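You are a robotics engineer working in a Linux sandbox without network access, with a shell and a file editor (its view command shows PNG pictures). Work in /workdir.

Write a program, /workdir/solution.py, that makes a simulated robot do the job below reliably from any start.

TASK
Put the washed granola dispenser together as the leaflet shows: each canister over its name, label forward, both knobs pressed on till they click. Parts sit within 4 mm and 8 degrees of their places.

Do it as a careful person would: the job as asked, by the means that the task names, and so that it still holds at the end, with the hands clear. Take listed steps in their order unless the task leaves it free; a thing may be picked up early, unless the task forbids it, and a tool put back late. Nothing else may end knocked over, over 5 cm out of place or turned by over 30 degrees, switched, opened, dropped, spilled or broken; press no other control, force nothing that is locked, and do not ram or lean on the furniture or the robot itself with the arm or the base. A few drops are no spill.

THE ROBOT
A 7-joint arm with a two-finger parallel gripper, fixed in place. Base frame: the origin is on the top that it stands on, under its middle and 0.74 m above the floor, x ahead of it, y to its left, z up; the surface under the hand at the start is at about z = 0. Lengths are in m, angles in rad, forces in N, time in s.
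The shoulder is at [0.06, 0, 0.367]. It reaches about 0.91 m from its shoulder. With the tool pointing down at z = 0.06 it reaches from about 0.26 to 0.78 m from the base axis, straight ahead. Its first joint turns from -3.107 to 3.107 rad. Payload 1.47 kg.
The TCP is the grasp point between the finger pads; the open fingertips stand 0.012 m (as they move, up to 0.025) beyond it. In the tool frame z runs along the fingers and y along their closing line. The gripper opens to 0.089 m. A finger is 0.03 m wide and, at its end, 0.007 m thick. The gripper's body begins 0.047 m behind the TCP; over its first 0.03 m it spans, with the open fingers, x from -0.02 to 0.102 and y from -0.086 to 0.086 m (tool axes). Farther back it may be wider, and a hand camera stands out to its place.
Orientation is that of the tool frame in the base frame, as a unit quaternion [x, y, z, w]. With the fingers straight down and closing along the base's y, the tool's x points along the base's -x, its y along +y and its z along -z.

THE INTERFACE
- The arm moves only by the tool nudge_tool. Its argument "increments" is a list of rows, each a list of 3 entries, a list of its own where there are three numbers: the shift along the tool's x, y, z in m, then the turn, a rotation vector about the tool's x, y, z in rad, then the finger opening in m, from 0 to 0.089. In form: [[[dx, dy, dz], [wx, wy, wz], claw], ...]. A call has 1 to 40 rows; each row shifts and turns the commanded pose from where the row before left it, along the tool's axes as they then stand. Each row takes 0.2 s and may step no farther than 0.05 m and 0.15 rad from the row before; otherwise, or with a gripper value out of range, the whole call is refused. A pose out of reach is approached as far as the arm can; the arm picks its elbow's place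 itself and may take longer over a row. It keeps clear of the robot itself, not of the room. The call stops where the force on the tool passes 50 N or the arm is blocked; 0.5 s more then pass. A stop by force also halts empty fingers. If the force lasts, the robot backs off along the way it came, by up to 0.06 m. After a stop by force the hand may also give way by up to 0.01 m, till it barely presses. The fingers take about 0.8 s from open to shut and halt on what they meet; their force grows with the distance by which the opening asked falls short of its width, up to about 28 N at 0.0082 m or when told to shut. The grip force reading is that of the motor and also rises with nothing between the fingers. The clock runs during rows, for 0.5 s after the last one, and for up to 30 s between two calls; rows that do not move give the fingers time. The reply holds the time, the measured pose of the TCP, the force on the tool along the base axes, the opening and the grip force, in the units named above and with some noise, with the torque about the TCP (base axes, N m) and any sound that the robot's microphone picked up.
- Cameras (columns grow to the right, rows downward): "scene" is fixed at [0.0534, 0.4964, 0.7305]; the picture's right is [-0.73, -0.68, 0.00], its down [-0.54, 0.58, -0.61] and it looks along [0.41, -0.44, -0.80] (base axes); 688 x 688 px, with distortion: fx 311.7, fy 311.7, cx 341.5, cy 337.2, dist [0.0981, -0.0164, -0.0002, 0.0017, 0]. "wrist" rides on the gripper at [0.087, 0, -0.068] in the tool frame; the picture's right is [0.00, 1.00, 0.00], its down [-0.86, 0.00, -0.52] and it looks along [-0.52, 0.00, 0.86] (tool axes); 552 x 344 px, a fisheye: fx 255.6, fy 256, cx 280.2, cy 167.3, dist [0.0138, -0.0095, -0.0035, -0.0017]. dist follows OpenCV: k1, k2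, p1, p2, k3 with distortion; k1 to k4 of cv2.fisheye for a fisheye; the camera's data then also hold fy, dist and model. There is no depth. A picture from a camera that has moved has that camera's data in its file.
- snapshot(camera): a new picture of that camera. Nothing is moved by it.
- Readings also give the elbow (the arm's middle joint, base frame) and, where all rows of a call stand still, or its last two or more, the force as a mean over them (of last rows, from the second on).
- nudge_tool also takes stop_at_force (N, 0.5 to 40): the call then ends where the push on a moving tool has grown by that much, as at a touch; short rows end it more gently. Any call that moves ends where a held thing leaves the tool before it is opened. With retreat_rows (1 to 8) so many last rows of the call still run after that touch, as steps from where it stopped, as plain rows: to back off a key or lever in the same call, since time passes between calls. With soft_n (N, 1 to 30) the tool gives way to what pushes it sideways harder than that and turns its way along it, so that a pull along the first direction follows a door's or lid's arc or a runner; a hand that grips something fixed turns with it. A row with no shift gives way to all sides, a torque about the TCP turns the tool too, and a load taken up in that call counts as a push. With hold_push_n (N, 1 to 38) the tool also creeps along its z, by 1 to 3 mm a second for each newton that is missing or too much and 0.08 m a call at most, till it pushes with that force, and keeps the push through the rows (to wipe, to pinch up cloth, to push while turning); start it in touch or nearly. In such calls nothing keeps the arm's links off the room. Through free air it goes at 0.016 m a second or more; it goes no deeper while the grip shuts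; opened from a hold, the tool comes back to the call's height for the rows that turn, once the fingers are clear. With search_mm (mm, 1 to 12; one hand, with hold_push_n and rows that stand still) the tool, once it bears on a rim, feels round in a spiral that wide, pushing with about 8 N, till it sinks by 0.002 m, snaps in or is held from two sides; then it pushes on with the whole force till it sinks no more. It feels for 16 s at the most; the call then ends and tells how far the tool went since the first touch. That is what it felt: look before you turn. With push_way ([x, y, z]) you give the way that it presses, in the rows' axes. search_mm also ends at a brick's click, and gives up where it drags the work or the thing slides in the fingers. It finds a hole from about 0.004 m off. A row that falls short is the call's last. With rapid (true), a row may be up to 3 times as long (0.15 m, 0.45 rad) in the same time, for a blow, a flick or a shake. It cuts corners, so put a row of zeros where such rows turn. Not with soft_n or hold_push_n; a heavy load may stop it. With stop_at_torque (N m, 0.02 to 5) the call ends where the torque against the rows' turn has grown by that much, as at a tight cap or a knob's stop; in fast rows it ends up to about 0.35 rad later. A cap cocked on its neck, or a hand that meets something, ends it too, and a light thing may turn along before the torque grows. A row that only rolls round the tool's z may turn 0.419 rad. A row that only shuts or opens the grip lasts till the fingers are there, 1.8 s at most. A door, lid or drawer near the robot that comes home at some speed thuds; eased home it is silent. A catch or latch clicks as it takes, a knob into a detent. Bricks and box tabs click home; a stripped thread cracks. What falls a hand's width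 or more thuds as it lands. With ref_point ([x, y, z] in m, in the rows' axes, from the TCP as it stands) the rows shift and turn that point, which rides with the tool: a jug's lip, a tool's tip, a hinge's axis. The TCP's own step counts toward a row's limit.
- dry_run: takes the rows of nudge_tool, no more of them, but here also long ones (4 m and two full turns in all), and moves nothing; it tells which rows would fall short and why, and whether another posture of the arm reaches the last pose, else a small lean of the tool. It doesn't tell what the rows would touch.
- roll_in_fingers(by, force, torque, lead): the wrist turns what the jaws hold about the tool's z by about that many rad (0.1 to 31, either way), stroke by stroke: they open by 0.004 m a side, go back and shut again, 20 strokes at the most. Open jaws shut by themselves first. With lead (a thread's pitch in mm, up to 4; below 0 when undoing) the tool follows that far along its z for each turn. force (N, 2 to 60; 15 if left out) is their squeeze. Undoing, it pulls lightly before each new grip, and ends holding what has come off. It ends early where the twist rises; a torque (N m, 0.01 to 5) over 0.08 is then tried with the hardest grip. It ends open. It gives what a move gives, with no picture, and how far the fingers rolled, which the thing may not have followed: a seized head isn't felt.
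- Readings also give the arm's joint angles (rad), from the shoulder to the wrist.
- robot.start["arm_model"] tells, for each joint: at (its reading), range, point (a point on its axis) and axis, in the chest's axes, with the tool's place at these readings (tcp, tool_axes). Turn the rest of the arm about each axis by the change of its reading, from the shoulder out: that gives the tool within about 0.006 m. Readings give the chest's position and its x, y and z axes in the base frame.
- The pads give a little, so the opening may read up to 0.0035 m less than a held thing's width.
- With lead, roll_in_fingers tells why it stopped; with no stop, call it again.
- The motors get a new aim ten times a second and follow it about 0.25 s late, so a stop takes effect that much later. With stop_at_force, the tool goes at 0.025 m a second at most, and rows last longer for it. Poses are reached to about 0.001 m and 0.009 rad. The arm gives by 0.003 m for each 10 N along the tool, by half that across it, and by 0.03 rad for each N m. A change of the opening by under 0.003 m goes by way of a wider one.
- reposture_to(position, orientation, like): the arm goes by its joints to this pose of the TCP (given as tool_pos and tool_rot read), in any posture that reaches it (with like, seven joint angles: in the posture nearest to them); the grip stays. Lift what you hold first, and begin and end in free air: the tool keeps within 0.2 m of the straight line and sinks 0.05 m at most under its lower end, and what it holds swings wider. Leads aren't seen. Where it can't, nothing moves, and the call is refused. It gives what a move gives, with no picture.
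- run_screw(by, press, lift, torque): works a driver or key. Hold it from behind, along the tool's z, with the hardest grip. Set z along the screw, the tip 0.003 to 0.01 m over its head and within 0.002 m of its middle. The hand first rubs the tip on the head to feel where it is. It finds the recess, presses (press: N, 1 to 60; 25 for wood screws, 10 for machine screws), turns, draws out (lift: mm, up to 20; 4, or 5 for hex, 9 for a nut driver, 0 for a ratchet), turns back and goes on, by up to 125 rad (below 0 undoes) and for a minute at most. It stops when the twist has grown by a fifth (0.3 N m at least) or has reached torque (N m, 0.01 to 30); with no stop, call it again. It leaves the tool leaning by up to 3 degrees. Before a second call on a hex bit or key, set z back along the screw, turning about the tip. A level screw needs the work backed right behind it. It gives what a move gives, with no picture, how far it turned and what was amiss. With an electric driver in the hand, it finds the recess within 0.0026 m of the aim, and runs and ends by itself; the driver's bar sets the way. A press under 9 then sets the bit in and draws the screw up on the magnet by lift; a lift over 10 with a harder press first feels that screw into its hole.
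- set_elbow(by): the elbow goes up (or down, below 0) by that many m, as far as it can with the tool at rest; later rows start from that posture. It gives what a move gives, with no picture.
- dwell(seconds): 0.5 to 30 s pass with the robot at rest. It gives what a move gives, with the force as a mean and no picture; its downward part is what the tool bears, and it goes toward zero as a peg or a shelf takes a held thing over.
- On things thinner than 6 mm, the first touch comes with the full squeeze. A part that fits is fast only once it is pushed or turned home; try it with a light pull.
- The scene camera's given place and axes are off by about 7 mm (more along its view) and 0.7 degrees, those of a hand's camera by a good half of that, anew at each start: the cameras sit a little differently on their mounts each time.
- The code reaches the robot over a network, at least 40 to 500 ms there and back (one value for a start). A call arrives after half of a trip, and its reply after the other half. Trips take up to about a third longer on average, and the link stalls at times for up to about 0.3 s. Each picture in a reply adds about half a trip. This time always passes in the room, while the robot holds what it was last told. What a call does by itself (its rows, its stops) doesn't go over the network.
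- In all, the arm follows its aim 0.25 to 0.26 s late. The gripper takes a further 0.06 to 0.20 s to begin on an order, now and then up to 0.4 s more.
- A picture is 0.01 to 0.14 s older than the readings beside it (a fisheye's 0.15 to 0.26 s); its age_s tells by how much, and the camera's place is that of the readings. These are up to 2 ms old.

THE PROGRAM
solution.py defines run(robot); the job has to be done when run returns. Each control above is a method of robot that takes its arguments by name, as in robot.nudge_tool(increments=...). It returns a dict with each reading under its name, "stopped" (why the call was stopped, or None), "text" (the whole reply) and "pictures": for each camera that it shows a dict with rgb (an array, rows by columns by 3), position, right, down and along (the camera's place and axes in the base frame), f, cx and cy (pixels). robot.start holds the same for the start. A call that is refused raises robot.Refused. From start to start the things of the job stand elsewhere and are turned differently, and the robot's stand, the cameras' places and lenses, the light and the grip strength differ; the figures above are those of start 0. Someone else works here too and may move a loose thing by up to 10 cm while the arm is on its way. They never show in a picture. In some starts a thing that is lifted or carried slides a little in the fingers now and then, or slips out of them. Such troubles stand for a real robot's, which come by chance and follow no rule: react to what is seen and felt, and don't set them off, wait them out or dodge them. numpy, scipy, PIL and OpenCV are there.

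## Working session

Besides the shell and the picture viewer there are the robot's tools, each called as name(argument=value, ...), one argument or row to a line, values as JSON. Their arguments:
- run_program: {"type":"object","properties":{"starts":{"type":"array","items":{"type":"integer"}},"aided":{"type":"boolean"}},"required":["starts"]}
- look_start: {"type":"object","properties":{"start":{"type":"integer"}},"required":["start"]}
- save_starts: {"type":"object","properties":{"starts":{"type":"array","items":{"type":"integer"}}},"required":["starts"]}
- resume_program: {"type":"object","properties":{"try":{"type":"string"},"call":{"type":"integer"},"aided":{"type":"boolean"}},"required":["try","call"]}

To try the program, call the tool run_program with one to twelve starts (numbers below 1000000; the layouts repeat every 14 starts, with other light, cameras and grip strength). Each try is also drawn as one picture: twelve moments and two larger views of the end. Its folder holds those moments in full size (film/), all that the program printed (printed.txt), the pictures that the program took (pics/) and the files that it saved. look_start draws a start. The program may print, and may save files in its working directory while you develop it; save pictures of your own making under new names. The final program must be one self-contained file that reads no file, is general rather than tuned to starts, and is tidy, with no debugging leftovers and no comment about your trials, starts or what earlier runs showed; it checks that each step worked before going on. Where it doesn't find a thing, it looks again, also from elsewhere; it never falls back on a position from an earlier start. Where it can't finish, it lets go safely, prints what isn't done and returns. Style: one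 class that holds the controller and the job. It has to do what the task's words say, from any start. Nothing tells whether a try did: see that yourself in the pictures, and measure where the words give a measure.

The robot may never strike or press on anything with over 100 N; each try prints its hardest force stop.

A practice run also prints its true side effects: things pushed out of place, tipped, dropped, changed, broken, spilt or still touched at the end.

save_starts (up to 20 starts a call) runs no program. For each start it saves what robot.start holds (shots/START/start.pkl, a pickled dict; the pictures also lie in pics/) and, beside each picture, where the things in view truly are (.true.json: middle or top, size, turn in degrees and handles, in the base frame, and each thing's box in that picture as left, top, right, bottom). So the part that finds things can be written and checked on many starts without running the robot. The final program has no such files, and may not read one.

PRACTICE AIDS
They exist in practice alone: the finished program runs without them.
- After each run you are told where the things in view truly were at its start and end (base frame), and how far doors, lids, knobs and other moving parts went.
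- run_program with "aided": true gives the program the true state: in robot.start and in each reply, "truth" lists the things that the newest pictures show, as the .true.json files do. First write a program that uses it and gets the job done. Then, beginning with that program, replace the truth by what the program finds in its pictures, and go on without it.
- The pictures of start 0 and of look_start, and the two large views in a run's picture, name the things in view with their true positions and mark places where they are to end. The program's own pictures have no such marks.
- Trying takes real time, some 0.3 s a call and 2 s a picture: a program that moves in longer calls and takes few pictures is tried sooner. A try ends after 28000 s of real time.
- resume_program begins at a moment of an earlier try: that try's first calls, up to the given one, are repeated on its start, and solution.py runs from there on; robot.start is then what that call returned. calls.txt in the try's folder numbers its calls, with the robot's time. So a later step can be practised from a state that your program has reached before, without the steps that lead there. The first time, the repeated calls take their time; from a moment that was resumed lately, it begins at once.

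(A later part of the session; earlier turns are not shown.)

```bash
cd /workdir; sed -n 500,980p src/c_job.py
```

```text
    def free_cells(self, kind, cells, others):
        """Those of some points on the table or the stand's foot over which a part has room."""
        radius = np.ptp(HULL_CORNERS[kind], axis=0).min() / 2
        room = np.minimum(self.table_margin(cells) + radius - 0.008, distance_to_boxes(cells + Z * 0.03, np.eye(4), PEDESTAL))
        for other in others:
            gap = distance_to_boxes(cells + Z * radius, other.pose, HULLS[other.kind])
            room = np.minimum(room, gap + 0.025 * (other.kind == "leaflet"))
        return cells[(room > radius - 0.008) & (np.linalg.norm(cells, axis=1) < 0.95)]

    def gather(self, views, fallen):
        """Adds the missing parts that the pictures show; with `fallen` they may lie in any way."""
        def credit(thing):
            doubts = sum(np.linalg.norm(thing.pose[:3, 3] - place) < 0.015 for place in self.mirages)
            return likeness(thing) * 0.8 ** doubts

        cells = table_grid(self.table.pose, TABLE_HALF_X, TABLE_HALF_Y, 0.006)
        if fallen:
            cells = np.vstack([cells, table_grid(self.stand.pose, 0.135, 0.063, 0.006) + Z * 0.0125])
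        found = []
        for kind in self.missing():
            free = self.free_cells(kind, cells, self.things)
            rests = RESTS[kind] + TIPPED.get(kind, []) if fallen else RESTS[kind][:1]
            guesses = find(views, kind, free, 0.006, self.things, rests, tries=6 if fallen else 4)
            if fallen and max(map(credit, guesses), default=0) < 0.85:
                guesses = guesses[:2] + [guess for place in self.lost_at for rest in rests for guess in find(
                    views, kind, free[np.linalg.norm(free - place, axis=1) < 0.13], 0.006, self.things, [rest], tries=3)[:1]]
                guesses = [fit_leaning(views, guess, self.things) for guess in guesses]
            found += guesses
        for thing in sorted(found, key=credit, reverse=True):
            if (credit(thing) > 0.6 and thing.kind in self.missing()
                    and all(room_between(thing, other) > -0.008 for other in self.things if other.kind != "leaflet")):
                self.add(thing, views)
                if fallen:
                    self.check_find(thing, views)

    def check_find(self, thing, views):
        """Looks at a part that was found from two new places, and strikes it off if it is not there."""
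        middle, others, close = transform(thing.pose, middle_of(thing.kind)), without(self.things, thing), []
        for _ in range(2):
            close += self.look_at(middle, 0.28, (0.3, 0, 0.6, 0.9), views + close)
        play = freedom(np.eye(3), [0.002] * 3, [0.03] * 3, middle)
        self.things = others
        if close and likeness(best_look_alike(close, thing.kind, thing.pose, play, others)) > 0.62:
            thing.pose = best_look_alike(views + close, thing.kind, thing.pose, play, others).pose
            self.add(thing, views + close)
        else:
            self.mirages.append(thing.pose[:3, 3])

    def survey(self):
        """Finds the table, the stand with its names, and the parts."""
        views = self.find_stand()
        self.find_furniture(views)
        swept = self.sweep_table(False, [])
        views += swept
        self.mount_error = calibrate(views, self.stand, [])
        self.find_furniture(views)
        self.unexplored_height = HULLS["canister"][..., 2].max()
        middle, close = transform(self.stand.pose, (0, 0, 0.11)), []
        for distance, slant in ((0.3, 0.75), (0.24, 0.5), (0.24, 0.5), (0.24, 0.5), (0.24, 0.5)):
            close += self.look_at(middle, distance, (slant, 0.3), close)
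        self.mount_error = calibrate(views + close, self.stand, [])
        if likeness(self.stand) < 0.6:
            raise RuntimeError("the stand does not look as it should")
        self.red_side = max((-1, 1), key=lambda side: redness(
            views + close, transform(self.stand.pose, (upright(22, -36, 106, 123) + X * side * CUP_X / MM) * MM), self.things))
        self.gather(swept + close[:2], fallen=False)
        if self.missing():
            self.gather(swept + self.sweep_table(True, swept), fallen=False)
        self.unexplored_height = 0.0

    def search(self):
        """Looks over the table for parts that are missing, and checks that the others lie as they did."""
        views = []
        for again in (False, True):
            views += self.sweep_table(again, views)
            self.follow_stand(views)
            for thing in self.loose():
                others = without(self.things, thing)
                refine(views, [thing], [on_table(thing.pose, 0.002, 0.03)], others)
                if thing.seen > 40 and likeness(thing) < 0.55:
                    self.things = others
            self.gather(views, fallen=True)
            if not self.missing():
                break
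        self.lost_at = []

    def follow_stand(self, views):
        """Checks where the stand is; if it has been moved, all that is on it moves along."""
        others = without(self.things, self.stand, *self.fitted.values())
        stand = new_thing("stand", self.stand.pose)
        refine(views, [stand], [on_table(stand.pose, 0.001, 0.01)], [*others, *self.fitted.values()])
        if stand.seen > 300 and likeness(stand) < 0.6:
            yaws = (yaw_of(stand.pose) - 0.4, yaw_of(stand.pose) + 0.4)
            guesses = find(views, "stand", table_grid(stand.pose, 0.12, 0.12, 0.004), 0.004, others, yaws=yaws, tries=2)
            stand = max([stand] + [guess for guess in guesses if likeness(guess) > 0.7], key=likeness)
        change = stand.pose @ inverse(self.stand.pose)
        if gap_between(stand.pose, self.stand.pose)[0] > 0.0015 and likeness(stand) > 0.6:
            for thing in (self.stand, *self.fitted.values()):
                thing.pose = change @ thing.pose

    def follow_part(self, thing):
        """Looks where a loose part lies now, and gives the change of its pose; None if it is not in sight."""
        view, others = self.look(), without(self.things, thing)
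        steps = on_table(thing.pose, 0.001, 0.001 / size_of(thing.kind), lift=0.0007)
        here = fit_near([view], thing.kind, [thing.pose], steps, (3, 3, 1, 0, 0, 2),
                        on_table(thing.pose, 0.002, 0.05, lift=0.001), others)
        rest = shifted(thing.pose, -transform(thing.pose, middle_of(thing.kind)) * (1, 1, 0))
        cells = self.free_cells(thing.kind, table_grid(thing.pose, 0.12, 0.12, 0.004), others)
        best = max(find([view], thing.kind, cells, 0.004, others, [rest], tries=3), key=likeness, default=here)
        turned_over = best.pose[2, 2] * thing.pose[2, 2] < -0.5
        if likeness(best) < max(likeness(here) * (1 if turned_over else colour_credit([view], here, others)) + 0.12, 0.7):
            best = here
        if likeness(best) < 0.55:
            self.mirages.append(thing.pose[:3, 3])
            self.forget(thing, thing.pose)
            return None
        before, thing.pose = thing.pose, nearest_twin(thing.kind, best.pose, thing.pose)
        thing.pose[2, 3] += transform(before - thing.pose, middle_of(thing.kind))[2]
        return thing.pose @ inverse(before)

    def fit_in_hand(self, views, place, slid):
        """The best fit of the held part close to a pose or, if it has `slid` between the pads, farther from it.

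        A wheel may roll there. A knob is taken not to tilt: the camera faces its cap and could not tell."""
        kind, others, tool = self.held.kind, without(self.things, self.held), views[0].tool
        pivot, rolls, tilts = transform(place, middle_of(kind)), int(kind == "wheel"), int(kind != "knob")
        along, turn = place[:3, 1] if rolls else tool[:3, 0], 0.0015 / max(size_of(kind), 0.04)
        axes = np.column_stack([along, tool[:3, 1], np.cross(along, tool[:3, 1])])
        if slid:
            steps, counts = ((0.0015, 0, 0.0015), (0.07, turn, 0)), (11, 0, 11, rolls, tilts * int(0.25 / turn), 0)
            play = (0.002, 0.0005, 0.002), (0.008 + 0.05 * rolls, 0.004 + 0.026 * tilts, 0.01)
        else:
            steps, counts = ([0.0007] * 3, (0.07, 0, 0.015)), (2, 1, 2, rolls, 0, 1)
            play = [0.0003] * 3, (0.004 + 0.05 * rolls, 0.005, 0.004)
        fit = fit_near(views, kind, rolls_of(kind, place), freedom(axes, *steps, pivot), counts,
                       freedom(axes, *play, pivot), others, tries=4 if slid else 1)
        fit.pose = fit.pose @ pose(turn=rolls * Y * turn_of(inverse(fit.pose) @ place)[1])
        return fit

    def fits_in_hand(self, views):
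        """Two fits of the held part: about where it was last measured, and where it may have slid or swung to."""
        tool = views[0].tool
        pads, place = tool @ pose(Z * 0.012), tool @ self.held.in_hand
        lever, down = transform(inverse(pads) @ place, middle_of(self.held.kind)) * (1, 0, 1), -tool[2, :3] * (1, 0, 1)
        sag = np.arctan2(np.cross(lever, down)[1], lever @ down) * (np.linalg.norm(lever) > 0.025)
        swung = [pads @ pose(turn=Y * angle) @ inverse(pads) @ place for angle in np.linspace(0, sag, round(abs(sag) / 0.4) + 1)]
        steady = self.fit_in_hand(views, place, slid=False)
        steady.pose = shifted(steady.pose, (place - steady.pose)[:3, 3] / 2)
        return steady, max((self.fit_in_hand(views, start, slid=True) for start in swung), key=likeness)

    def measure_grip(self, view, way):
        """Measures how the held part sits in the fingers; False if that can't be told.

        In doubt the hand moves along `way` for a second picture, with another background."""
        steady, slid = self.fits_in_hand([view])
        if likeness(steady) < max(likeness(slid) - 0.1, 0.78):
            self.feel_way(shifted(self.tool, 0.03 * way))
            second = self.look()
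            second.tool, second.camera = view.tool, view.camera
            steady, slid = self.fits_in_hand([view, second])
            self.feel_way(view.tool)
        best = slid if likeness(slid) > max(likeness(steady) + SLIDE_PROOF[steady.kind], 0.7) else steady
        if likeness(best) > 0.6:
            self.held.in_hand = inverse(view.tool) @ best.pose
        return likeness(best) > 0.6

    def has_slid(self):
        steady, slid = self.fits_in_hand([self.look()])
        return likeness(slid) > max(likeness(steady) + SLIDE_PROOF[steady.kind] + 0.05, 0.7)

    def fit_on_stand(self, thing, side, views):
        """The best fit of a part at its seat or, if that is clearly better, askew near it."""
        kind, others, rolls = thing.kind, without(self.things, thing), int(thing.kind == "wheel")
        seat = self.seat(kind, side)
        pivot, turn = transform(seat, middle_of(kind)), 0.0025 / size_of(kind)
        best = fit_near(views, kind, rolls_of(kind, thing.pose), freedom(seat, [0.001] * 3, (0, 0.07, 0.02), pivot),
                        (2, 2, 0, 0, rolls, 1), freedom(seat, (0.001, 0.001, 0.0005), (0.005, 0.005 + 0.05 * rolls, 0.02), pivot),
                        others)
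        best.score *= tint(views, best, others) if rolls else 1
        for pitch in (0, -0.8, -1.6, 0.8, 1.6)[:5 if rolls and likeness(best) < 0.85 else 1]:
            start = shifted(seat @ pose(turn=X * pitch), seat[:3, 2] * 0.012)
            pivot = transform(start, middle_of(kind))
            steps = freedom(seat, [0.0025] * 3, [0] * 3, pivot) + freedom(start, [0] * 3, [turn] * 3, pivot)
            astray = fit_near(views, kind, [start], steps, (3, 3, 7, 4, 4, 2), freedom(seat, [0.002] * 3, [0.05] * 3, pivot),
                              others, tries=3)
            if kind in ("wheel", "canister"):
                astray.score *= tint(views, astray, others)
            if likeness(astray) > max(likeness(best) + 0.1, 0.72):
                best = astray
        return best

    # ---- handling

    def take(self, thing, plan):
        """Grips a part and lifts it. It is looked at from above and again between the fingers."""
        path, lift, width = plan.empty.path, plan.loaded.path, plan.site.width
        self.tried_grasps.append(path[0])
        self.grip(width + SLACK)
        self.travel(self.route_to(plan.empty.joints), path[-1])
        try:
            for stops, leeway in (((3, 1, 0), 0.006), ((0,), 0.003)):
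                change = self.follow_part(thing)
                distance, angle = gap_between(path[0], change @ path[0]) if change is not None else (1, 1)
                if distance > leeway or angle > 0.14:
                    raise RuntimeError(f"the {thing.kind} is not where it was")
                path, lift = change @ path, change @ lift
                if not all(self.feel_way(path[stop]) for stop in stops):
                    short = (self.tool - path[0])[:3, 3] + 0.002 * unit((path[1] - path[0])[:3, 3])
                    if np.linalg.norm(short) > 0.012:
                        raise RuntimeError(f"the fingers met something on their way to the {thing.kind}")
                    path, lift = shifted(path, short), shifted(lift, short)
                    self.move(path[0], 0.004)
            self.settle(path[0])
            self.grip(0)
            if abs(self.reading["opening"] - width) > min(0.004, 0.6 * width):
                self.grip(width + SLACK)
                raise RuntimeError(f"the fingers did not close on the {thing.kind}")
        except RuntimeError:
            self.leave_by(path)
            raise
        self.unfit(thing)
        self.held, thing.site = thing, plan.site
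        thing.in_hand = plan.in_hand
        if not self.leave_by(lift):
            raise RuntimeError(f"the {thing.kind} could not be lifted")

    def leave_by(self, path):
        """Goes along the rest of a path. False if stopped."""
        nearest = np.linalg.norm(path[:, :3, 3] - self.tool[:3, 3], axis=1).argmin()
        return all(self.move(path[stop], 0.004 if stop == 1 else 0.012) for stop in (1, 3, 4) if stop >= nearest)

    def put_down(self):
        """Sets the held part down in the open, as upright as the hand can."""
        thing = self.held
        self.measure_grip(self.look(), Z)
        spots, fingers = self.free_spots(thing), box_points(finger_boxes(thing.site.width), 0.05)
        for rest, settled in SET_DOWNS[thing.kind]:
            lowest = transform(rest @ inverse(thing.in_hand), fingers)[:, 2].min()
            plan = self.plan_put(thing, shifted(rest, Z * max(0.001 - lowest, 0)), thing.in_hand, thing.site, spots)
            if lowest > -0.012 and np.isfinite(plan.cost):
                break
        else:
            raise RuntimeError(f"there is no place to set the {thing.kind} down")
        self.travel(self.route_to(plan.loaded.joints), plan.loaded.path[-1])
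        for stop, step in ((3, 0.004), (1, 0.004), (0, 0.0015)):
            self.feel_way(plan.loaded.path[stop], step)
        self.held, thing.pose = None, shifted(plan.place, Z * min(lowest - 0.001, 0)) @ inverse(rest) @ settled
        thing.moves, thing.hinders = thing.moves + 1, []
        self.grip(thing.site.width + SLACK)
        self.leave_by(plan.empty.path)
        self.follow_part(thing)

    def short_of(self, goal, way):
        return (self.tool - goal)[:3, 3] @ way

    def press_home(self, kind, goal, way):
        """Feels a part into its seat from just before it; the last bit it may sink by itself."""
        beyond = 0.0 if kind in ("spout", "wheel") else 0.003
        for force in (3, 4, 5, 5):
            before = self.short_of(goal, way)
            self.move(shifted(self.tool, -way * (before + beyond)), 0.001, touch=force)
            if self.short_of(goal, way) < 0.0015 or force > 3 and self.short_of(goal, way) > before - 0.001:
                break
        return self.short_of(goal, way) < LAST_BIT[kind]

    def press_wheel(self, kind, goal, way):
        """Feels a wheel into its housing. If it lands on a wall or on the cup's tab, it is tried a little along its axis."""
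        for shift in WHEEL_PROBES:
            if self.press_home(kind, goal, way):
                return True
            self.move(shifted(goal, way * (self.short_of(goal, way) + 0.002) + self.stand.pose[:3, 1] * shift), 0.001)
        return self.press_home(kind, goal, way)

    def press_knob(self, _, goal, way):
        """Presses a knob onto its shaft till it clicks. If it binds, it is gripped anew, so that the shaft sets it straight.

        With no click heard, it has to stand a pull."""
        self.clicked = False
        for force in (4, 6, 8, 9, 10):
            if force > 8 and self.short_of(goal, way) < 0.008:
                self.grip(self.held.site.width + 0.008)
                self.grip(0)
            before, pushing = self.short_of(goal, way), np.dot(self.reading["force"], way)
            self.move(shifted(self.tool, -way * (before + 0.004 + 0.0007 * force)), 0.0006, touch=max(force - max(pushing, 0), 2))
            if self.clicked or force > 4 and self.short_of(goal, way) > max(before - 0.001, 0.012):
                return self.clicked
        self.move(shifted(self.tool, way * 0.003), 0.001)
        return not self.move(shifted(self.tool, way * 0.02), 0.001, touch=6)

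    def insert(self, side):
        """Brings the held part to its seat, lets go of it there and draws back."""
        thing, kind, width = self.held, self.held.kind, self.held.site.width
        plan = self.plan_fit(kind, side, thing.in_hand, thing.site)
        self.travel(self.route_to(plan.joints) if np.isfinite(plan.cost) else None, plan.hover)
        aside, probes = self.random.choice(np.array(spins(8)))[:3, 0], list(PROBES)
        press = {"wheel": self.press_wheel, "knob": self.press_knob}.get(kind, self.press_home)
        for attempt in range(len(PROBES) + 2):
            view = self.look()
            self.follow_stand([view])
            seat = self.seat(kind, side)
            if not self.measure_grip(view, seat[:3, 2]):
                raise RuntimeError(f"the {kind} does not sit as it should in the fingers")
            fingers = transform(inverse(thing.in_hand), box_points(finger_boxes(width), 0.05))
            if kind != "spout" and any((fingers @ floor[:3]).min() + floor[3] < -0.003 for floor in thing.site.floors):
                raise RuntimeError(f"the {kind} has slid too deep into the fingers")
            place, way = seat @ pose(aside * probes[0]) @ plan.spin, seat[:3, 2]
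            goal = place @ inverse(thing.in_hand)
            goal = shifted(goal, way * self.release_height(kind, goal, width))
            hover, entry = shifted(goal, way * HOVER[kind]), shifted(goal, way * ENTRY[kind])
            if (np.array(gap_between(plan.hover, hover)) > (0.03, 0.3)).any():
                raise RuntimeError(f"the {kind} or the stand has moved too far")
            self.move(hover, 0.005)
            arrived = self.feel_way(entry)
            if arrived:
                self.settle(entry)
            if not (arrived and attempt < 2 and self.has_slid()):
                if arrived and press(kind, goal, way):
                    self.held, thing.pose = None, nearest_twin(kind, place, seat)
                    self.unchecked = [(thing, side)]
                    self.grip(width + RELEASE)
                    self.move(shifted(self.tool, way * HOVER[kind]), 0.008)
                    return
                probes.pop(0)
                if kind != "spout":
                    self.unchecked = [(self.fitted[STEPS[STEPS.index(kind) - 1], side], side)]
            self.move(shifted(self.tool, -way * self.short_of(hover, way)), 0.006)
            if not probes:
                break
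        raise RuntimeError(f"the {kind} would not go in")

    def inspect(self, thing, side):
        """Checks a part on the stand from two sides, in doubt from four; with a wheel or a knob, its housing too."""
        kind, views = thing.kind, [self.look()]
        top = transform(thing.pose, middle_of(kind)) + Z * middle_of(kind)[2]
        support = self.fitted.get(("housing", side)) if kind in ("wheel", "knob") else None
        for count in (1, 2):
            for _ in range(count):
                views += self.look_at(top, 0.22, (0.3, 0, 0.6), views)
            self.follow_stand(views)
            if support:
                fit = self.fit_on_stand(support, side, views)
                if likeness(fit) > 0.8:
                    support.pose = fit.pose
            fit = self.fit_on_stand(thing, side, views)
            firm = not support or is_seated(support, self.seat(support.kind, side))
            if likeness(fit) > 0.8 and firm and is_seated(fit, self.seat(kind, side)):
                break
        seat, self.unchecked = self.seat(kind, side), []
        self.unfit(thing)
        self.things = without(self.things, thing)
        if not firm:
            self.unfit(support)
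        if likeness(fit) < 0.7:
            self.forget(thing, seat)
            raise RuntimeError(f"no {kind} is seen in its place")
        thing.pose = nearest_twin(kind, fit.pose, seat)
        self.add(thing, views)
        if not is_seated(thing, seat):
            raise RuntimeError(f"the {kind} does not sit in its place")
        self.fitted[kind, side] = thing
        if not firm:
            raise RuntimeError("the housing does not sit in its place")
        for later in STEPS[:STEPS.index(kind):-1]:
            if (later, side) in self.fitted:
                self.fitted[later, side].pose = self.seat(later, side)
                self.unchecked = [(self.fitted[later, side], side)]

    # ---- the job

    def open_places(self):
        """The places still to be filled, in order; the side farther from the arm comes first."""
        far = 1 if self.stand.pose[:3, 0] @ self.stand.pose[:3, 3] > 0 else -1
        return [(kind, side) for kind in STEPS for side in (far, -far) if (kind, side) not in self.fitted]

    def parts_for(self, kind, side):
        """The loose parts that suit a place: a canister's label has the colour of its name on the stand."""
        if kind == "canister":
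            choose = max if side == self.red_side else min
            return [choose((thing for thing in self.things if thing.kind == kind), key=lambda thing: thing.redness)]
        parts = [thing for thing in self.loose() if thing.kind == kind]
        return [thing for thing in parts if self.on_stand(thing)] or parts

    def bring_out(self, thing):
        """Moves a part to where it is easier to take, or else a part that is in its way. False if there is no way to."""
        plan = self.plan_move(thing)
        near = [other for other in without(self.loose(), thing) if room_between(thing, other) < 0.2 and other.moves < 3]
        near.sort(key=lambda other: room_between(thing, other))
        near += [part for (kind, side), part in self.fitted.items()
                 if kind == "canister" and thing.kind == "lid" and ("lid", side) not in self.fitted]
        if plan is None:
            with self.supposing(without(self.things, *near)):
                way = self.plan_move(thing)
            for other in near:
                other.hinders = [(thing, way)] if way and self.blocks(other, thing, way) else []
            plans = ((self.plan_move(other), other) for other in near if other.hinders)
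            plan, thing = next((pair for pair in plans if pair[0]), (None, None))
        if plan:
            self.take(thing, plan)
            self.put_down()
        return plan is not None

    def blocks(self, other, thing, plan):
        """Whether a thing that was left out of a plan to take a part is in its way."""
        def cost_among(*things):
            with self.supposing(things):
                return self.rate_table_work(thing, plan.empty.path[:1], plan.in_hand, plan.site)[0].cost

        return cost_among(thing, other) > cost_among(thing) + 0.5

    def lids_cut_off(self):
        """The lids that would be hard to reach once the canisters stand on the dispenser."""
        lids = [thing for thing in self.loose() if thing.kind == "lid" and not thing.moves]
        canisters = [new_thing("canister", self.seat("canister", side)) for side in (-1, 1)]
        with self.supposing([thing for thing in self.things if thing.kind != "canister"] + canisters):
            plans = [self.plan_grasp(lid, lambda site: [], lambda grasp: fitting_cost("lid", grasp), lambda *_: 0)
                     for lid in lids]
        return [lid for lid, plan in zip(lids, plans) if plan is None or plan.cost > 2.5]

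    def advance(self):
        """Does the next thing that brings the job forward."""
        if self.held:
            return self.put_down()
        if self.unchecked:
            return self.inspect(*self.unchecked[0])
        kind, side = self.open_places()[0]
        if self.lost_at or kind in self.missing():
            self.grip(FULL_OPENING)
            self.search()
        if kind in self.missing():
            self.vain_searches += 1
            side = int(self.random.choice([at for name, at in self.open_places() if name == kind]))
            return self.inspect(new_thing(kind, self.seat(kind, side)), side)
        if kind == "canister" and any(map(self.bring_out, self.lids_cut_off())):
            return None
        plans = [(self.plan_take_and_fit(thing, side), thing) for thing in self.parts_for(kind, side)]
        plan, thing = min(plans, key=lambda pair: pair[0].cost if pair[0] else np.inf)
        if (plan is None and thing.moves < 4 or plan and plan.cost > 7 and not thing.moves) and self.bring_out(thing):
            return None
        if plan is None:
            if likeness(thing) < 0.9:
                self.mirages.append(thing.pose[:3, 3])
            self.forget(thing, thing.pose)
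            raise RuntimeError(f"the {kind} is out of reach")
        self.take(thing, plan)
        return self.insert(side)

    def let_go(self):
        """Lowers a part that is still held onto whatever is under it."""
        if self.held:
            self.move(shifted(self.tool, -Z * self.tool[2, 3]), 0.004, touch=4)
            width, self.held = self.held.site.width, None
            self.grip(width + SLACK)
            self.move(shifted(self.tool, Z * 0.08), 0.008)

    def run(self):
        setbacks = Counter()
        try:
            self.survey()
            for _ in range(80):
                if not self.open_places() or max(setbacks.values(), default=0) >= 12 or self.vain_searches >= 4:
                    break
                place = self.open_places()[0]
                try:
                    self.advance()
                except (RuntimeError, self.robot.Refused) as setback:
                    print(f"Setback: {setback}.")
                    setbacks[place] += 1
            if self.held:
                self.put_down()
            self.look_at(transform(self.stand.pose, (0, 0, 0.2)), 0.35, (0.5, 0.3, 0))
        except (RuntimeError, self.robot.Refused) as setback:
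            print(f"Giving up: {setback}.")
            self.let_go()
        left = [f"{'left' if side < 0 else 'right'} {kind}" for kind in STEPS for side in (-1, 1)
                if (kind, side) not in self.fitted]
        print(f"Not done: {', '.join(left)}." if left else "The dispenser is put together.")


def run(robot):
    Assembler(robot).run()
```

```bash
cd /workdir; cat src/b_vision.py
```

```text
# ---------------------------------------------------------------- how the things look

def ring(half_x, half_y, z, corner=0.0, centre=(0, 0), steps=4):
    """Corners of a level rectangle in mm, rounded by the radius `corner`."""
    points = []
    for k, (sx, sy) in enumerate(((1, 1), (-1, 1), (-1, -1), (1, -1))):
        for angle in (k + np.linspace(0, 1, steps + 1 if corner else 1)) * np.pi / 2:
            points.append([centre[0] + sx * (half_x - corner) + corner * np.cos(angle),
                           centre[1] + sy * (half_y - corner) + corner * np.sin(angle), z])
    return np.array(points)


def square(half, z, corner=0.0):
    return ring(half, half, z, corner)


def disc(radius, z):
    return ring(radius, radius, z, radius, steps=6)


def block(*limits):
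    return np.array(list(product(*np.reshape(limits, (3, 2)))), float)


def turned(points, axis, angle):
    return transform(pose(turn=axis * angle), points)


def walls(*levels, corner=0.0):
    """The four walls of a square tube with levels (inner half, outer half, height)."""
    points = np.vstack([outline for inner, outer, z in levels
                        for outline in (square(inner, z), square(outer, z, corner))])
    wall = points[points[:, 0] > np.abs(points[:, 1]) - 1e-6]
    return [turned(wall, Z, k * np.pi / 2) for k in range(4)]


def upright(half_x, y, low, high):
    """Corners of a rectangle that faces the front."""
    return np.array([[-half_x, y, low], [half_x, y, low], [half_x, y, high], [-half_x, y, high]], float)


def planes_of(corners):
    return np.unique(ConvexHull(corners).equations.round(6), axis=0)


def stacked(solids):
    """The planes of convex solids as one array, and where each solid's planes begin."""
    return np.concatenate(solids), np.cumsum([0] + [len(planes) for planes in solids[:-1]])


def facing(model, eyes, chosen=slice(None)):
    """Which edge points can show as edges from eyes given in the thing's frame."""
    first, second = (eyes @ faces.T > (faces * model.points[chosen]).sum(axis=1)
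                     for faces in model.faces[:, chosen])
    return (first ^ second) | (((first & second) | model.clear) & ~model.smooth[chosen])


def make_model(solids, marks=(), shade=(), colour=None, clear=False, spacing=3.0):
    """Edge points of a thing made of convex solids (given by their corners, in mm).

    `marks` are printed outlines with the way they face, `shade` are solids that only hide,
    and `colour` names a colour and points that show it. A clear thing hides nothing."""
    lines = [(a, b, way, way) for outline, way in marks for a, b in zip(outline, np.roll(outline, 1, axis=0))]
    for corners in solids:
        hull = ConvexHull(corners)
        for k, neighbours in enumerate(hull.neighbors):
            for other in neighbours[neighbours > k]:
                if hull.equations[k, :3] @ hull.equations[other, :3] < 0.999:
                    a, b = hull.points[np.intersect1d(hull.simplices[k], hull.simplices[other])]
                    lines.append((a, b, hull.equations[k, :3], hull.equations[other, :3]))
    samples = [(a + (b - a) * (k + 0.5) / count, unit(b - a), first, second) for a, b, first, second in lines
               for count in [round(np.linalg.norm(b - a) / spacing + 0.05)] for k in range(count)]
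    points, tangents, first, second = np.array(samples, float).transpose(1, 0, 2)
    bend = (first * second).sum(axis=1)
    printed, smooth = bend > 0.9995, (bend > 0.9) & (bend <= 0.9995)
    planes, starts = stacked([planes_of(corners) for corners in (*solids, *shade)])
    out = unit(first + second)
    angles = np.linspace(0, 2 * np.pi, 16, endpoint=False)[:, None, None] + 0.1
    around = points + 0.3 * (np.cos(angles) * out + np.sin(angles) * np.cross(out, tangents))
    buried = (np.maximum.reduceat(around @ planes[:, :3].T + planes[:, 3], starts, axis=2) < 0).any(axis=2)
    share = buried.mean(axis=0)
    keep = printed | np.where(smooth, ~buried[0], (np.abs(share - 0.5) > 0.04) & (share < 0.9))
    model = SimpleNamespace(
        points=points[keep] * MM, tangents=tangents[keep], faces=np.stack([first, second])[:, keep],
        smooth=smooth[keep], clear=clear, corners=np.concatenate(solids) * MM,
        solids=[planes_of(corners * MM) for corners in (shade if clear else (*solids, *shade))], colour=colour)
    random = np.random.default_rng(0)
    shows = facing(model, unit(random.normal(size=(100, 3)) + Z)).mean(axis=0)
    model.order = np.argsort(random.random(len(shows)) / (shows + 0.02))
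    return model


def prism(*outlines):
    return np.vstack(outlines)


def stand_model():
    solids = [prism(ring(144.3, 72.9, 0.6, 8), ring(144.3, 72.9, 10.9, 8))]
    marks, shade = [], [block(-17, 17, 35, 66, 0, 122), block(-98, 98, 32, 52, 106, 122)]
    for x in (-CUP_X / MM, CUP_X / MM):
        cup = [*walls((31.2, 33.3, 101.3), (31.2, 33.3, 134.8)), *walls((26, 31.2, 101.3), (26, 31.2, 113.8)),
               block(-16, 16, 31.2, 33.3, 134.8, 158.6)]
        solids += [corners + (x, CUP_Y / MM, 0) for corners in cup]
        shade.append(block(x - 45, x + 45, -53.5, 38.4, 10, 13))
        marks += [(ring(45.1, 46.2, 13.3, centre=(x, -7.6)), Z), (upright(30, -35.6, 101.8, 127.4) + X * x, -Y)]
        marks += [(ring(36, 2, 13.3, centre=(x, 12 * k - 43.6)), Z) for k in range(7)]
    return make_model(solids, marks, shade, spacing=5)


def housing_model():
    inner, outer, top = 26.15, 28.9, 50.1
    solids = [block(side * inner, side * outer, -outer, outer, 0, top) for side in (-1, 1)]
    for wall in ((inner, outer), (-inner, -outer)):
        solids.append(block(-inner, inner, *wall, 0, 21))
        for side in (-1, 1):
            solids.append(block(side * 4.6, side * inner, *wall, 21, 37.6))
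            solids.append(prism(block(side * 4.6, side * inner, *wall, 37.6, 37.6),
                                block(side * 8, side * inner, *wall, top, top)))
    return make_model(solids)


def wheel_model():
    vanes = [turned(block(4, 21.9, -23.9, 23.9, -0.8, 0.8), Y, k * np.pi / 3) for k in range(6)]
    shaft, hub = (turned(prism(disc(radius, front), disc(radius, back)), X, -np.pi / 2)
                  for radius, front, back in ((3.5, -49.3, 29.5), (6, -23.9, 23.9)))
    return make_model([*vanes, shaft], shade=[hub], colour=("red", ring(8, 16, 0)))


MODELS = {
    "stand": stand_model(),
    "table": make_model([block(-650, 650, -348, 348, -20, 0)], spacing=12),
    "leaflet": make_model([np.array([[x, y, z] for x in (-210, 210) for y, z in ((0, 0), (142, 264), (142, 260))])],
                          spacing=12),
    "spout": make_model([*walls((24.4, 28.85, 28.5), (24.4, 28.85, 38.4), corner=3),
                         *walls((14.4, 16.3, 0), (24.4, 25.4, 28.5), corner=1)], colour=("dark", square(17, 30))),
    "housing": housing_model(),
    "wheel": wheel_model(),
    "knob": make_model([prism(disc(17.45, 1), *[disc(14.45 + 3 * np.cos(bend), 18.6 + 3 * np.sin(bend))
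                                                  for bend in np.linspace(0, np.pi / 2, 5)])],
                       [(disc(11.2, 21.8), Z)], colour=("dark", disc(14, 10)), spacing=2.5),
    "canister": make_model([prism(square(51.75, 48.6, 7), square(51.75, 135.3, 7)),
                            prism(square(51.75, 48.6, 7), square(26, 12.4, 2)),
                            prism(square(31.85, 0), square(31.85, 12.6))],
                           [(upright(40, -52.3, 70.2, 115.1), -Y), (square(49.6, 135.3, 5), Z)],
                           colour=("label", upright(28, -52, 78, 107)), clear=True, spacing=5),
    "lid": make_model([prism(square(52.8, 7.5, 8.5), square(52.8, 9.9, 8.5), square(50.8, 11.8, 6.5)),
                       prism(square(47.4, 0, 6.8), square(47.4, 7.5, 6.8)), prism(disc(11.9, 11.8), disc(11.9, 30.7))],
                      colour=("dark", square(32, 8))),
}


# In how many turns a thing looks nearly the same, and the score that it mostly gets when it is there.
LOOK_ALIKE = {"stand": 2, "housing": 4, "wheel": 2, "canister": 4}
USUAL_SCORE = {"table": 0.5, "stand": 0.75, "leaflet": 0.5,
               "spout": 0.61, "housing": 0.65, "wheel": 0.7, "knob": 0.68, "canister": 0.52, "lid": 0.7}
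# How much better than its last place in the fingers another has to fit, to show that a part has slid.
SLIDE_PROOF = {"spout": 0.1, "housing": 0.1, "wheel": 0.03, "knob": 0.1, "canister": 0.1, "lid": 0.1}


def middle_of(kind):
    return np.zeros(3) if kind == "wheel" else Z * MODELS[kind].corners[:, 2].max() / 2


def resting(kind, *turns):
    """A pose in which a part lies on the table, its middle over the origin; turns are in degrees."""
    place = np.eye(4)
    for axis, degrees in turns:
        place = pose(turn=axis * np.radians(degrees)) @ place
    low = transform(place, MODELS[kind].corners)[:, 2].min()
    return shifted(place, -transform(place, middle_of(kind)) * (1, 1, 0) - Z * low * (bool(turns) or kind == "wheel"))


# The ways in which each part can lie: the upright one first.
RESTS = {kind: [resting(kind)] + [resting(kind, *turns) for turns in others] for kind, others in {
    "table": [], "stand": [], "leaflet": [],
    "wheel": [[(X, -70.6)]],
    "spout": [[(Y, 66.2)], [(Y, 180)]],
    "housing": [[(X, 90)], [(Y, 90)], [(X, 180)]],
    "knob": [[(Y, 90)], [(Y, 180)]],
    "canister": [[(Z, 90 * k), (X, 90)] for k in range(4)] + [[(X, 180)]],
    "lid": [[(X, 154.4)], [(Z, 45), (X, 161.5)], [(X, 180)]]}.items()}
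# Ways in which a fallen part may lie, too unsteady to set it down in.
TIPPED = {"canister": [resting("canister", (Z, 90 * k), (X, 68.5)) for k in range(4)]}
# Ways to set a part down, the most upright first: how it is held then, and how it comes to lie.
SET_DOWNS = {kind: [(rest, rest) for rest in sorted(rests, key=lambda rest: -rest[2, 2])] for kind, rests in RESTS.items()}
SET_DOWNS["spout"].insert(2, (resting("spout", (Y, 100)), RESTS["spout"][1]))


# ---------------------------------------------------------------- pictures

FIELD = 1.03
DIRECTIONS = 8


def camera_pose(picture):
    return pose_from_axes(picture["position"], unit(picture["right"]), unit(picture["down"]), unit(picture["along"]))


def contrast_weight(contrast):
    """From 0 for grain to 1 for a clear edge; `contrast` is the relative change for each pixel."""
    contrast = np.maximum(contrast - 0.008, 0)
    return contrast / (contrast + 0.02)


def edge_maps(rgb):
    """For each direction, how much nearer than its surroundings each pixel is to an edge that runs square to it."""
    image = np.log(cv2.GaussianBlur(rgb, (0, 0), 0.8) + 20)
    dx, dy = (cv2.Sobel(image, cv2.CV_32F, *order, scale=1 / 8) for order in ((1, 0), (0, 1)))
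    angles = np.arange(DIRECTIONS) * np.pi / DIRECTIONS
    slopes = [np.sqrt(((dx * float(np.cos(a)) + dy * float(np.sin(a))) ** 2).mean(axis=2)) for a in angles]
    maps = []
    for k, angle in enumerate(angles):
        line = np.zeros((3, 3), np.uint8)
        column, row = round(np.cos(angle)), round(np.sin(angle))
        line[1 + row, 1 + column] = line[1 - row, 1 - column] = 1
        crest = slopes[k] >= cv2.dilate(slopes[k], line)
        thin = crest * contrast_weight(slopes[k] - 1.3 * slopes[k - DIRECTIONS // 2])
        maps.append(np.max([share * cv2.dilate(thin, cv2.getStructuringElement(cv2.MORPH_ELLIPSE, (size, size)))
                            for size, share in ((1, 1), (3, 0.9), (5, 0.65), (7, 0.3))], axis=0))
    return np.array([127 * (near - cv2.blur(near, (25, 25))) for near in maps]).astype(np.int8)


def make_view(picture, tool, opening, mount_error):
    rgb = picture["rgb"].astype(np.float32)
    hand = np.concatenate([finger_boxes(opening), palm_boxes(opening)[:4]]) + np.array([[-1.5], [1.5]]) * MM
    return SimpleNamespace(
        rgb=rgb, edges=edge_maps(rgb), given=camera_pose(picture), camera=camera_pose(picture) @ mount_error,
        focal=(float(picture["f"]), float(picture["fy"])), dist=[float(k) for k in picture["dist"]],
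        centre=(float(picture["cx"]), float(picture["cy"])), tool=tool, hand=box_solids(hand))


def box_solids(solids):
    return [np.column_stack([np.vstack([np.eye(3), -np.eye(3)]), np.concatenate([-high, low])])
            for low, high in solids]


def pixels_of(view, x, y, z):
    """Columns and rows of points in the camera's frame, and whether they are in the picture."""
    radius = np.sqrt(x * x + y * y) + 1e-9
    angle = np.minimum(np.arctan2(radius, z), 1.3)
    squared, (k1, k2, k3, k4) = angle * angle, view.dist[:4]
    scale = angle * (1 + squared * (k1 + squared * (k2 + squared * (k3 + squared * k4)))) / radius
    column, row = x * scale * view.focal[0] + view.centre[0], y * scale * view.focal[1] + view.centre[1]
    height, width = view.rgb.shape[:2]
    return column, row, (angle < FIELD) & (column > 4) & (column < width - 5) & (row > 4) & (row < height - 5)


def project(view, points):
    column, row, inside = pixels_of(view, *transform(inverse(view.camera), points).T)
    return np.stack([column, row], axis=-1), inside


def hidden(points, eye, place, solids):
    """Which points are hidden from the eye by convex solids that stand at a pose."""
    if not len(solids) or not len(points):
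        return np.zeros(len(points), bool)
    planes, starts = stacked(solids)
    points, eye = transform(inverse(place), points), transform(inverse(place), eye)
    outside = points @ planes[:, :3].T + planes[:, 3] + 0.15 * MM
    rate = unit(eye - points) @ planes[:, :3].T + 1e-12
    reach = -outside / rate
    enter = np.maximum(np.maximum.reduceat(np.where(rate < 0, reach, -np.inf), starts, axis=1), 0)
    leave = np.minimum.reduceat(np.where(rate > 0, reach, np.inf), starts, axis=1)
    return ((leave > enter) & (enter < np.linalg.norm(eye - points, axis=1, keepdims=True))).any(axis=1)


def in_sight(view, points, others):
    """Which points the picture shows, past the hand, the robot's foot and other things."""
    seen = project(view, points)[1]
    screens = [(view.tool, view.hand), (np.eye(4), box_solids(PEDESTAL))]
    for place, solids in screens + [(thing.pose, MODELS[thing.kind].solids) for thing in others]:
        seen[seen] = ~hidden(points[seen], view.camera[:3, 3], place, solids)
    return seen


def visible_edges(view, kind, place, others):
    """Indices of the edge points of a thing that a picture shows."""
    model, eye = MODELS[kind], view.camera[:3, 3]
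    chosen = np.flatnonzero(facing(model, transform(inverse(place), eye)))
    points = transform(place, model.points[chosen])
    clear = (points[:, 2] > -0.002) & ~hidden(points, eye, place, model.solids)
    return chosen[clear][in_sight(view, points[clear], others)]


def edge_scores(view, kind, places, chosen):
    """For many poses: the summed evidence of the chosen edge points, and how many could show."""
    model = MODELS[kind]
    local = (inverse(view.camera).astype(np.float32)[:3] @ places).transpose(1, 0, 2)
    x, y, z = local @ np.vstack([model.points[chosen].T, np.ones(len(chosen))]).astype(np.float32)
< truncated lines 292-305 >
...dge lies, in pixels, and its weight."""
    steps = np.arange(-reach - 2.5, reach + 2.6, 0.25)
    profile = 0
    for side in (-1, 0, 1):
        grid = pixels[:, None] + steps[:, None] * normals[:, None] + side * (normals[:, None, ::-1] * (1, -1))
        profile = profile + cv2.remap(view.rgb, grid.astype(np.float32), None, cv2.INTER_CUBIC) / 3
    slope = 4 * np.sqrt((gaussian_filter1d(profile, 2.5, axis=1, order=1) ** 2).mean(axis=2))
    weight = contrast_weight(slope / (profile.mean(axis=2) + 20))
    crest = (slope > np.roll(slope, 1, axis=1)) & (slope >= np.roll(slope, -1, axis=1)) & (np.abs(steps) <= reach)
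    best = np.clip((crest * weight * np.exp(-(steps / reach) ** 2)).argmax(axis=1), 1, len(steps) - 2)
    each = np.arange(len(best))
    before, top, after = (slope[each, best + k] for k in (-1, 0, 1))
    fraction = np.clip(0.5 * (before - after) / np.minimum(before - 2 * top + after, -1e-9), -0.5, 0.5)
    return steps[best] + 0.25 * fraction, weight[each, best] * crest[each, best]


def crowding(pixels):
    """For each point, how many fall on the same spot of the picture; together they count as one."""
    _, spots, counts = np.unique(pixels // 2.5 @ (1, 1000), return_inverse=True, return_counts=True)
    return counts[spots]


def freedom(axes, shifts, turns, pivot):
    """Likely small motions, as twists: shifts along and turns about the columns of `axes` through a pivot."""
    axes = np.asarray(axes)[:3, :3].T
    return np.vstack([np.hstack([np.reshape(shifts, (-1, 1)) * axes, np.zeros((3, 3))]),
                      np.reshape(turns, (-1, 1)) * np.hstack([np.cross(pivot, axes), axes])])


CAMERA_PLAY = freedom(np.eye(3), [0.005] * 3, [0.008] * 3, np.zeros(3))


def twisted(twists):
    """The motions (4 x 4) of twists."""
    generators = generators_of(twists)
    motion = term = np.eye(4)
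    for k in range(1, 10):
        term = term @ generators / k
        motion = motion + term
    return motion


def refine(views, things, freedoms, others=(), camera_freedom=None, reaches=(3, 2.5, 2, 1.5, 1.5)):
    """Moves things within their freedoms till their edges meet those in the pictures.

    Each thing gets its new pose, a score from 0 to 1 and the number of its edge points that
    were in sight. With `camera_freedom` the camera's seat is fitted too, and its change returned."""
    bases = [*freedoms, np.zeros((6, 6)) if camera_freedom is None else camera_freedom]
    starts, cameras = [thing.pose for thing in things], [view.camera for view in views]
    amounts = np.zeros((len(bases), 6))
    for turn, reach in enumerate(reaches):
        if turn in (0, 2):
            chosen = [[visible_edges(view, thing.kind, thing.pose, [t for t in (*things, *others) if t is not thing])
                       for view in views] for thing in things]
        rows, offsets, weights = [np.zeros((0, amounts.size))], [[]], [[]]
        for k, thing in enumerate(things):
            model, evidence, outline = MODELS[thing.kind], 0, 1e-9
            for view, indices in zip(views, chosen[k]):
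                if len(indices) < 4:
                    continue
                points = transform(thing.pose, model.points[indices])
                pixels = project(view, points)[0]
                slopes = np.stack([project(view, points + 1e-5 * axis)[0] - pixels for axis in np.eye(3)], 2) / 1e-5
                along = (slopes @ (model.tangents[indices] @ thing.pose[:3, :3].T)[..., None])[..., 0]
                normals = unit(along[:, ::-1] * (1, -1))
                offset, weight = nearest_edges(view, pixels, normals, reach)
                pull = (normals[:, None] @ slopes)[:, 0]
                row = np.zeros((len(indices), len(bases), 6))
                row[:, k] = np.hstack([pull, np.cross(points, pull)]) @ bases[k].T
                pull, points = pull @ view.camera[:3, :3], transform(inverse(view.camera), points)
                row[:, -1] = -np.hstack([pull, np.cross(points, pull)]) @ bases[-1].T
                rows.append(row.reshape(len(row), -1))
                offsets.append(offset)
                weights.append(weight)
                share = 1 / crowding(pixels)
                evidence, outline = evidence + share @ (weight * np.exp(-0.5 * offset ** 2)), outline + share.sum()
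            thing.seen = sum(len(indices) for indices in chosen[k])
            thing.score = evidence / outline * thing.seen / (thing.seen + 10)
        rows, offsets, weights = np.concatenate(rows), np.concatenate(offsets), np.concatenate(weights)
        step = np.zeros(amounts.size)
        for _ in range(4):
            trust = weights / (1 + ((offsets - rows @ step) / (0.3 * reach)) ** 2)
            step = np.linalg.solve(rows.T * trust @ rows + np.eye(amounts.size),
                                   rows.T @ (trust * offsets) - amounts.ravel())
        amounts += step.reshape(amounts.shape)
        motions = [twisted(amount @ basis) for amount, basis in zip(amounts, bases)]
        for thing, start, motion in zip(things, starts, motions):
            thing.pose = motion @ start
        for view, camera in zip(views, cameras):
            view.camera = camera @ motions[-1]
    return twisted(amounts[-1] @ bases[-1])


def colours_at(views, points, others):
    """Mean log colour (red, green, blue) at points, over the pictures that show them, near ones first."""
    total, weight = np.zeros(3), 1e-9
    for view in views:
        seen = points[in_sight(view, points, others)]
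        if len(seen):
            pixels = project(view, seen)[0]
            column, row = np.rint(pixels).astype(int).T
            area = cv2.contourArea(cv2.convexHull(pixels.astype(np.float32)))
            total, weight = total + area * np.log(view.rgb[row, column] + 10).mean(axis=0), weight + area
    return total / weight


def tint(views, thing, others):
    """How clearly, from 0 to 1, a thing shows the colours that it should."""
    name, points = MODELS[thing.kind].colour or (None, disc(0, 0))
    red, green, blue = colours_at(views, transform(thing.pose, points * MM), others)
    if name == "dark":
        around = transform(pose(thing.pose[:3, 3] * (1, 1, 0)), disc(1.9 * size_of(thing.kind) / MM, 0) * MM)
        clear = min((colours_at(views, around, others)[1] - green - 0.3) / 0.4, 1)
    else:
        clear = {"red": (red - green - 0.2) / 0.3, "label": (green - blue) / 0.2, None: 1}[name]
    if thing.kind == "knob":
        cap, socket = (colours_at(views, transform(thing.pose, disc(8, z) * MM), [thing, *others])[1] for z in (22.2, 0.5))
        clear *= np.clip(0.5 + ((cap or green + 0.3) - (socket or green + 0.3)) / 0.5, 0, 1)
    return float(np.clip(clear, 0, 1))


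def colour_credit(views, thing, others):
    return 0.5 + 0.5 * tint(views, thing, others)


def sift(views, kind, places, stages, sight=None, order=None):
    """Sifts poses by their edges in stages of (edge points used, poses kept), and gives the best first.

    `sight` tells for each picture which of the poses it shows, `order` which edge points to use."""
    places, kept, first = np.asarray(places, np.float32), np.arange(len(places)), 0
    evidence, shown = np.zeros(len(places)), np.zeros(len(places))
    for count, keep in stages:
        for k, view in enumerate(views):
            chosen = (MODELS[kind].order if order is None else order[k])[first:count]
            batch = kept if sight is None else kept[sight[k][kept]]
            for part in np.array_split(batch, len(batch) * len(chosen) // 16000 + 1):
                found, tried = edge_scores(view, kind, places[part], chosen)
                evidence[part] += found
                shown[part] += tried
        kept, first = kept[np.argsort(-evidence[kept] / (shown[kept] + 0.25 * count + 1e-3))[:keep]], count
    return kept


def new_thing(kind, place):
    return SimpleNamespace(kind=kind, pose=place, score=0.0, seen=0, moves=0, hinders=[])


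def size_of(kind):
    return np.linalg.norm(MODELS[kind].points - middle_of(kind), axis=1).mean()


def on_table(place, shift=0.004, turn=0.08, lift=0.0, tilt=0.0):
    return freedom(np.eye(3), (shift, shift, lift), (tilt, tilt, turn), place[:3, 3])


def likeness(thing):
    """About 1 for a thing that is there, under 0.6 for one that is not."""
    return thing.score / USUAL_SCORE[thing.kind]


def fit_near(views, kind, starts, steps, counts, play, others, tries=1):
    """The best fit from a grid of poses round each start: `counts` times each twist of `steps`, both ways.

    The likeliest few poses are refined within the freedom `play`."""
    amounts = np.array(list(product(*[range(-count, count + 1) for count in counts])))
    amounts = amounts[np.argsort(np.abs(amounts).sum(axis=1), kind="stable")]
    motions, shuffle, fits = twisted(amounts @ steps), np.random.default_rng(0).permutation, []
    for start in starts:
        order = [shuffle(visible_edges(view, kind, start, others)) for view in views]
        ranked = sift(views, kind, motions @ start, ((50, len(motions) // 8 + 20), (400, 300)), order=order)
        for _ in range(tries):
            if len(ranked):
                fits.append(new_thing(kind, motions[ranked[0]] @ start))
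                refine(views, fits[-1:], [play], others, reaches=(3, 2.5, 2, 1.5, 1.5) if play.any() else ())
                ranked = ranked[np.abs(amounts[ranked] - amounts[ranked[0]]).max(axis=1) > 2]
    return max(fits, key=likeness)


def rolls_of(kind, place):
    """The poses in which a part may be when its axis is at a pose: a wheel's vanes may stand at any turn."""
    return [place @ pose(turn=Y * np.radians(roll)) for roll in ((0, -12, 12, -24, 24) if kind == "wheel" else (0,))]


def look_alikes(kind):
    """The turns of a thing, in its own frame, that hardly change its outline."""
    if kind == "knob":
        return [np.eye(4), pose(2 * middle_of(kind), Y * np.pi)]
    return spins(LOOK_ALIKE.get(kind, 1))[:LOOK_ALIKE.get(kind, 1) // SYMMETRY[kind] or 1]


def best_look_alike(views, kind, place, play, others):
    """Refines a thing in each of the turns in which it looks nearly the same, and gives the best."""
    variants = [new_thing(kind, place @ turn) for turn in look_alikes(kind)]
    for thing in variants:
        refine(views, [thing], [play], others, reaches=(2.5, 2, 1.5))
        thing.score *= colour_credit(views, thing, others)
    return max(variants, key=likeness)


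def fit_on_table(views, kind, place, step, others):
    """Fits a thing that lies on the table from a rough pose."""
    loose = 0.0 if abs(place[2, 2]) > 0.999 else 1.0
    play = on_table(place, lift=0.001 * loose, tilt=0.03 * loose)
    rough = fit_near(views, kind, [place], on_table(place, step / 3, step / 3 / size_of(kind)),
                     (3, 3, 0, 0, 0, 0 if kind == "knob" and not loose else 3), 0 * play, others)
    return best_look_alike(views, kind, rough.pose, play, others)


def fit_leaning(views, thing, others):
    """The fit of a fallen thing, or a clearly better one in which it leans on something."""
    kind, middle = thing.kind, transform(thing.pose, middle_of(thing.kind))
    near = sorted(views, key=lambda view: -len(visible_edges(view, kind, thing.pose, others))
                  / np.linalg.norm(view.camera[:3, 3] - middle))[:3]
    step, play = size_of(kind) / 16, freedom(np.eye(3), [0.003] * 3, [0.06] * 3, middle)
    rough = fit_near(near, kind, [shifted(thing.pose, Z * 2 * step)], freedom(np.eye(3), [step] * 3, [0.08] * 3, middle),
                     (4, 4, 2, 5, 5, 2), play, others, tries=3)
    leaning = best_look_alike(views, kind, rough.pose, play, others)
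    return leaning if likeness(leaning) > max(likeness(thing) + 0.12, 0.75) else thing


def find(views, kind, cells, step, others, rests=None, yaws=None, tries=4):
    """The likeliest things of a kind that lie over the given table points, best first."""
    radius, turns = size_of(kind), []
    for rest in rests or RESTS[kind][:1]:
        low, high = yaws or (0, 2 * np.pi / (SYMMETRY[kind] if abs(rest[2, 2]) > 0.999 else 1))
        count = int((high - low) * radius / (1.3 * step)) + 1
        turns += [pose(turn=Z * yaw) @ rest for yaw in np.linspace(low, high, count, endpoint=False)]
    sight = np.array([in_sight(view, cells + Z * (0.015 + middle_of(kind)[2]), others) for view in views])
    cells, sight, left = cells[sight.any(axis=0)], sight[:, sight.any(axis=0)], [np.zeros((0, 4, 4))]
    for turn in turns if len(cells) else ():
        places = shifted(np.tile(turn.astype(np.float32), (len(cells), 1, 1)), cells)
        left.append(places[sift(views, kind, places, ((20, len(cells) // 12 + 50), (80, 60)), sight)])
    left, found = np.concatenate(left).astype(float), []
    middles = left[:, :3, :3] @ middle_of(kind) + left[:, :3, 3]
    order = sift(views, kind, left, ((400, len(left)),), [in_sight(view, middles + Z * 0.015, others) for view in views])
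    while len(order) and len(found) < tries:
        found.append(fit_on_table(views, kind, left[order[0]], step, others))
        apart = np.linalg.norm(middles[order] - middles[order[0]], axis=1) > max(0.6 * radius, 0.015)
        order = order[apart | (left[order, :3, 2] @ left[order[0], :3, 2] < 0.5)]
    return sorted(found, key=lambda thing: -thing.score)


def calibrate(views, stand, others):
    """Fits the stand and the camera's true seat on the hand to the pictures, and gives that seat's error."""
    corners, sightings = box_points(HULLS["stand"][:3], 1), []
    for view in views:
        seen = fit_near([view], "stand", [stand.pose], on_table(stand.pose, 0.0025, 0.015, lift=0.005),
                        (6, 6, 3, 0, 0, 2), on_table(stand.pose, lift=0.004, tilt=0.01), others)
        if seen.score > 0.5 and seen.seen > 400:
            sightings.append((view.camera, transform(inverse(view.camera) @ seen.pose, corners)))

    def gaps(amounts):
        error, place = twisted(amounts[:6] @ CAMERA_PLAY), twisted(amounts[6:] @ on_table(stand.pose)) @ stand.pose
        misses = [transform(camera @ error, points) - transform(place, corners) for camera, points in sightings]
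        return np.concatenate([np.ravel(misses) / 0.004, amounts])

    best = least_squares(gaps, np.zeros(12), loss="soft_l1").x
    stand.pose = twisted(best[6:] @ on_table(stand.pose)) @ stand.pose
    for view in views:
        view.camera = view.camera @ twisted(best[:6] @ CAMERA_PLAY)
    refine(views, [stand], [on_table(stand.pose)], others, CAMERA_PLAY, reaches=(3, 3, 2.5, 2, 1.5, 1.5))
    return inverse(views[0].given) @ views[0].camera


def redness(views, points, others):
    red, green, _ = colours_at(views, points, others)
    return red - green


def table_grid(place, half_x, half_y, step):
    """Points on the table round a pose."""
    xs, ys = (np.arange(-half, half + step / 2, step) for half in (half_x, half_y))
    grid = np.stack(np.meshgrid(xs, ys, [0.0]), axis=-1).reshape(-1, 3)
    return transform(pose(place[:3, 3] * (1, 1, 0), Z * yaw_of(place)), grid)
```

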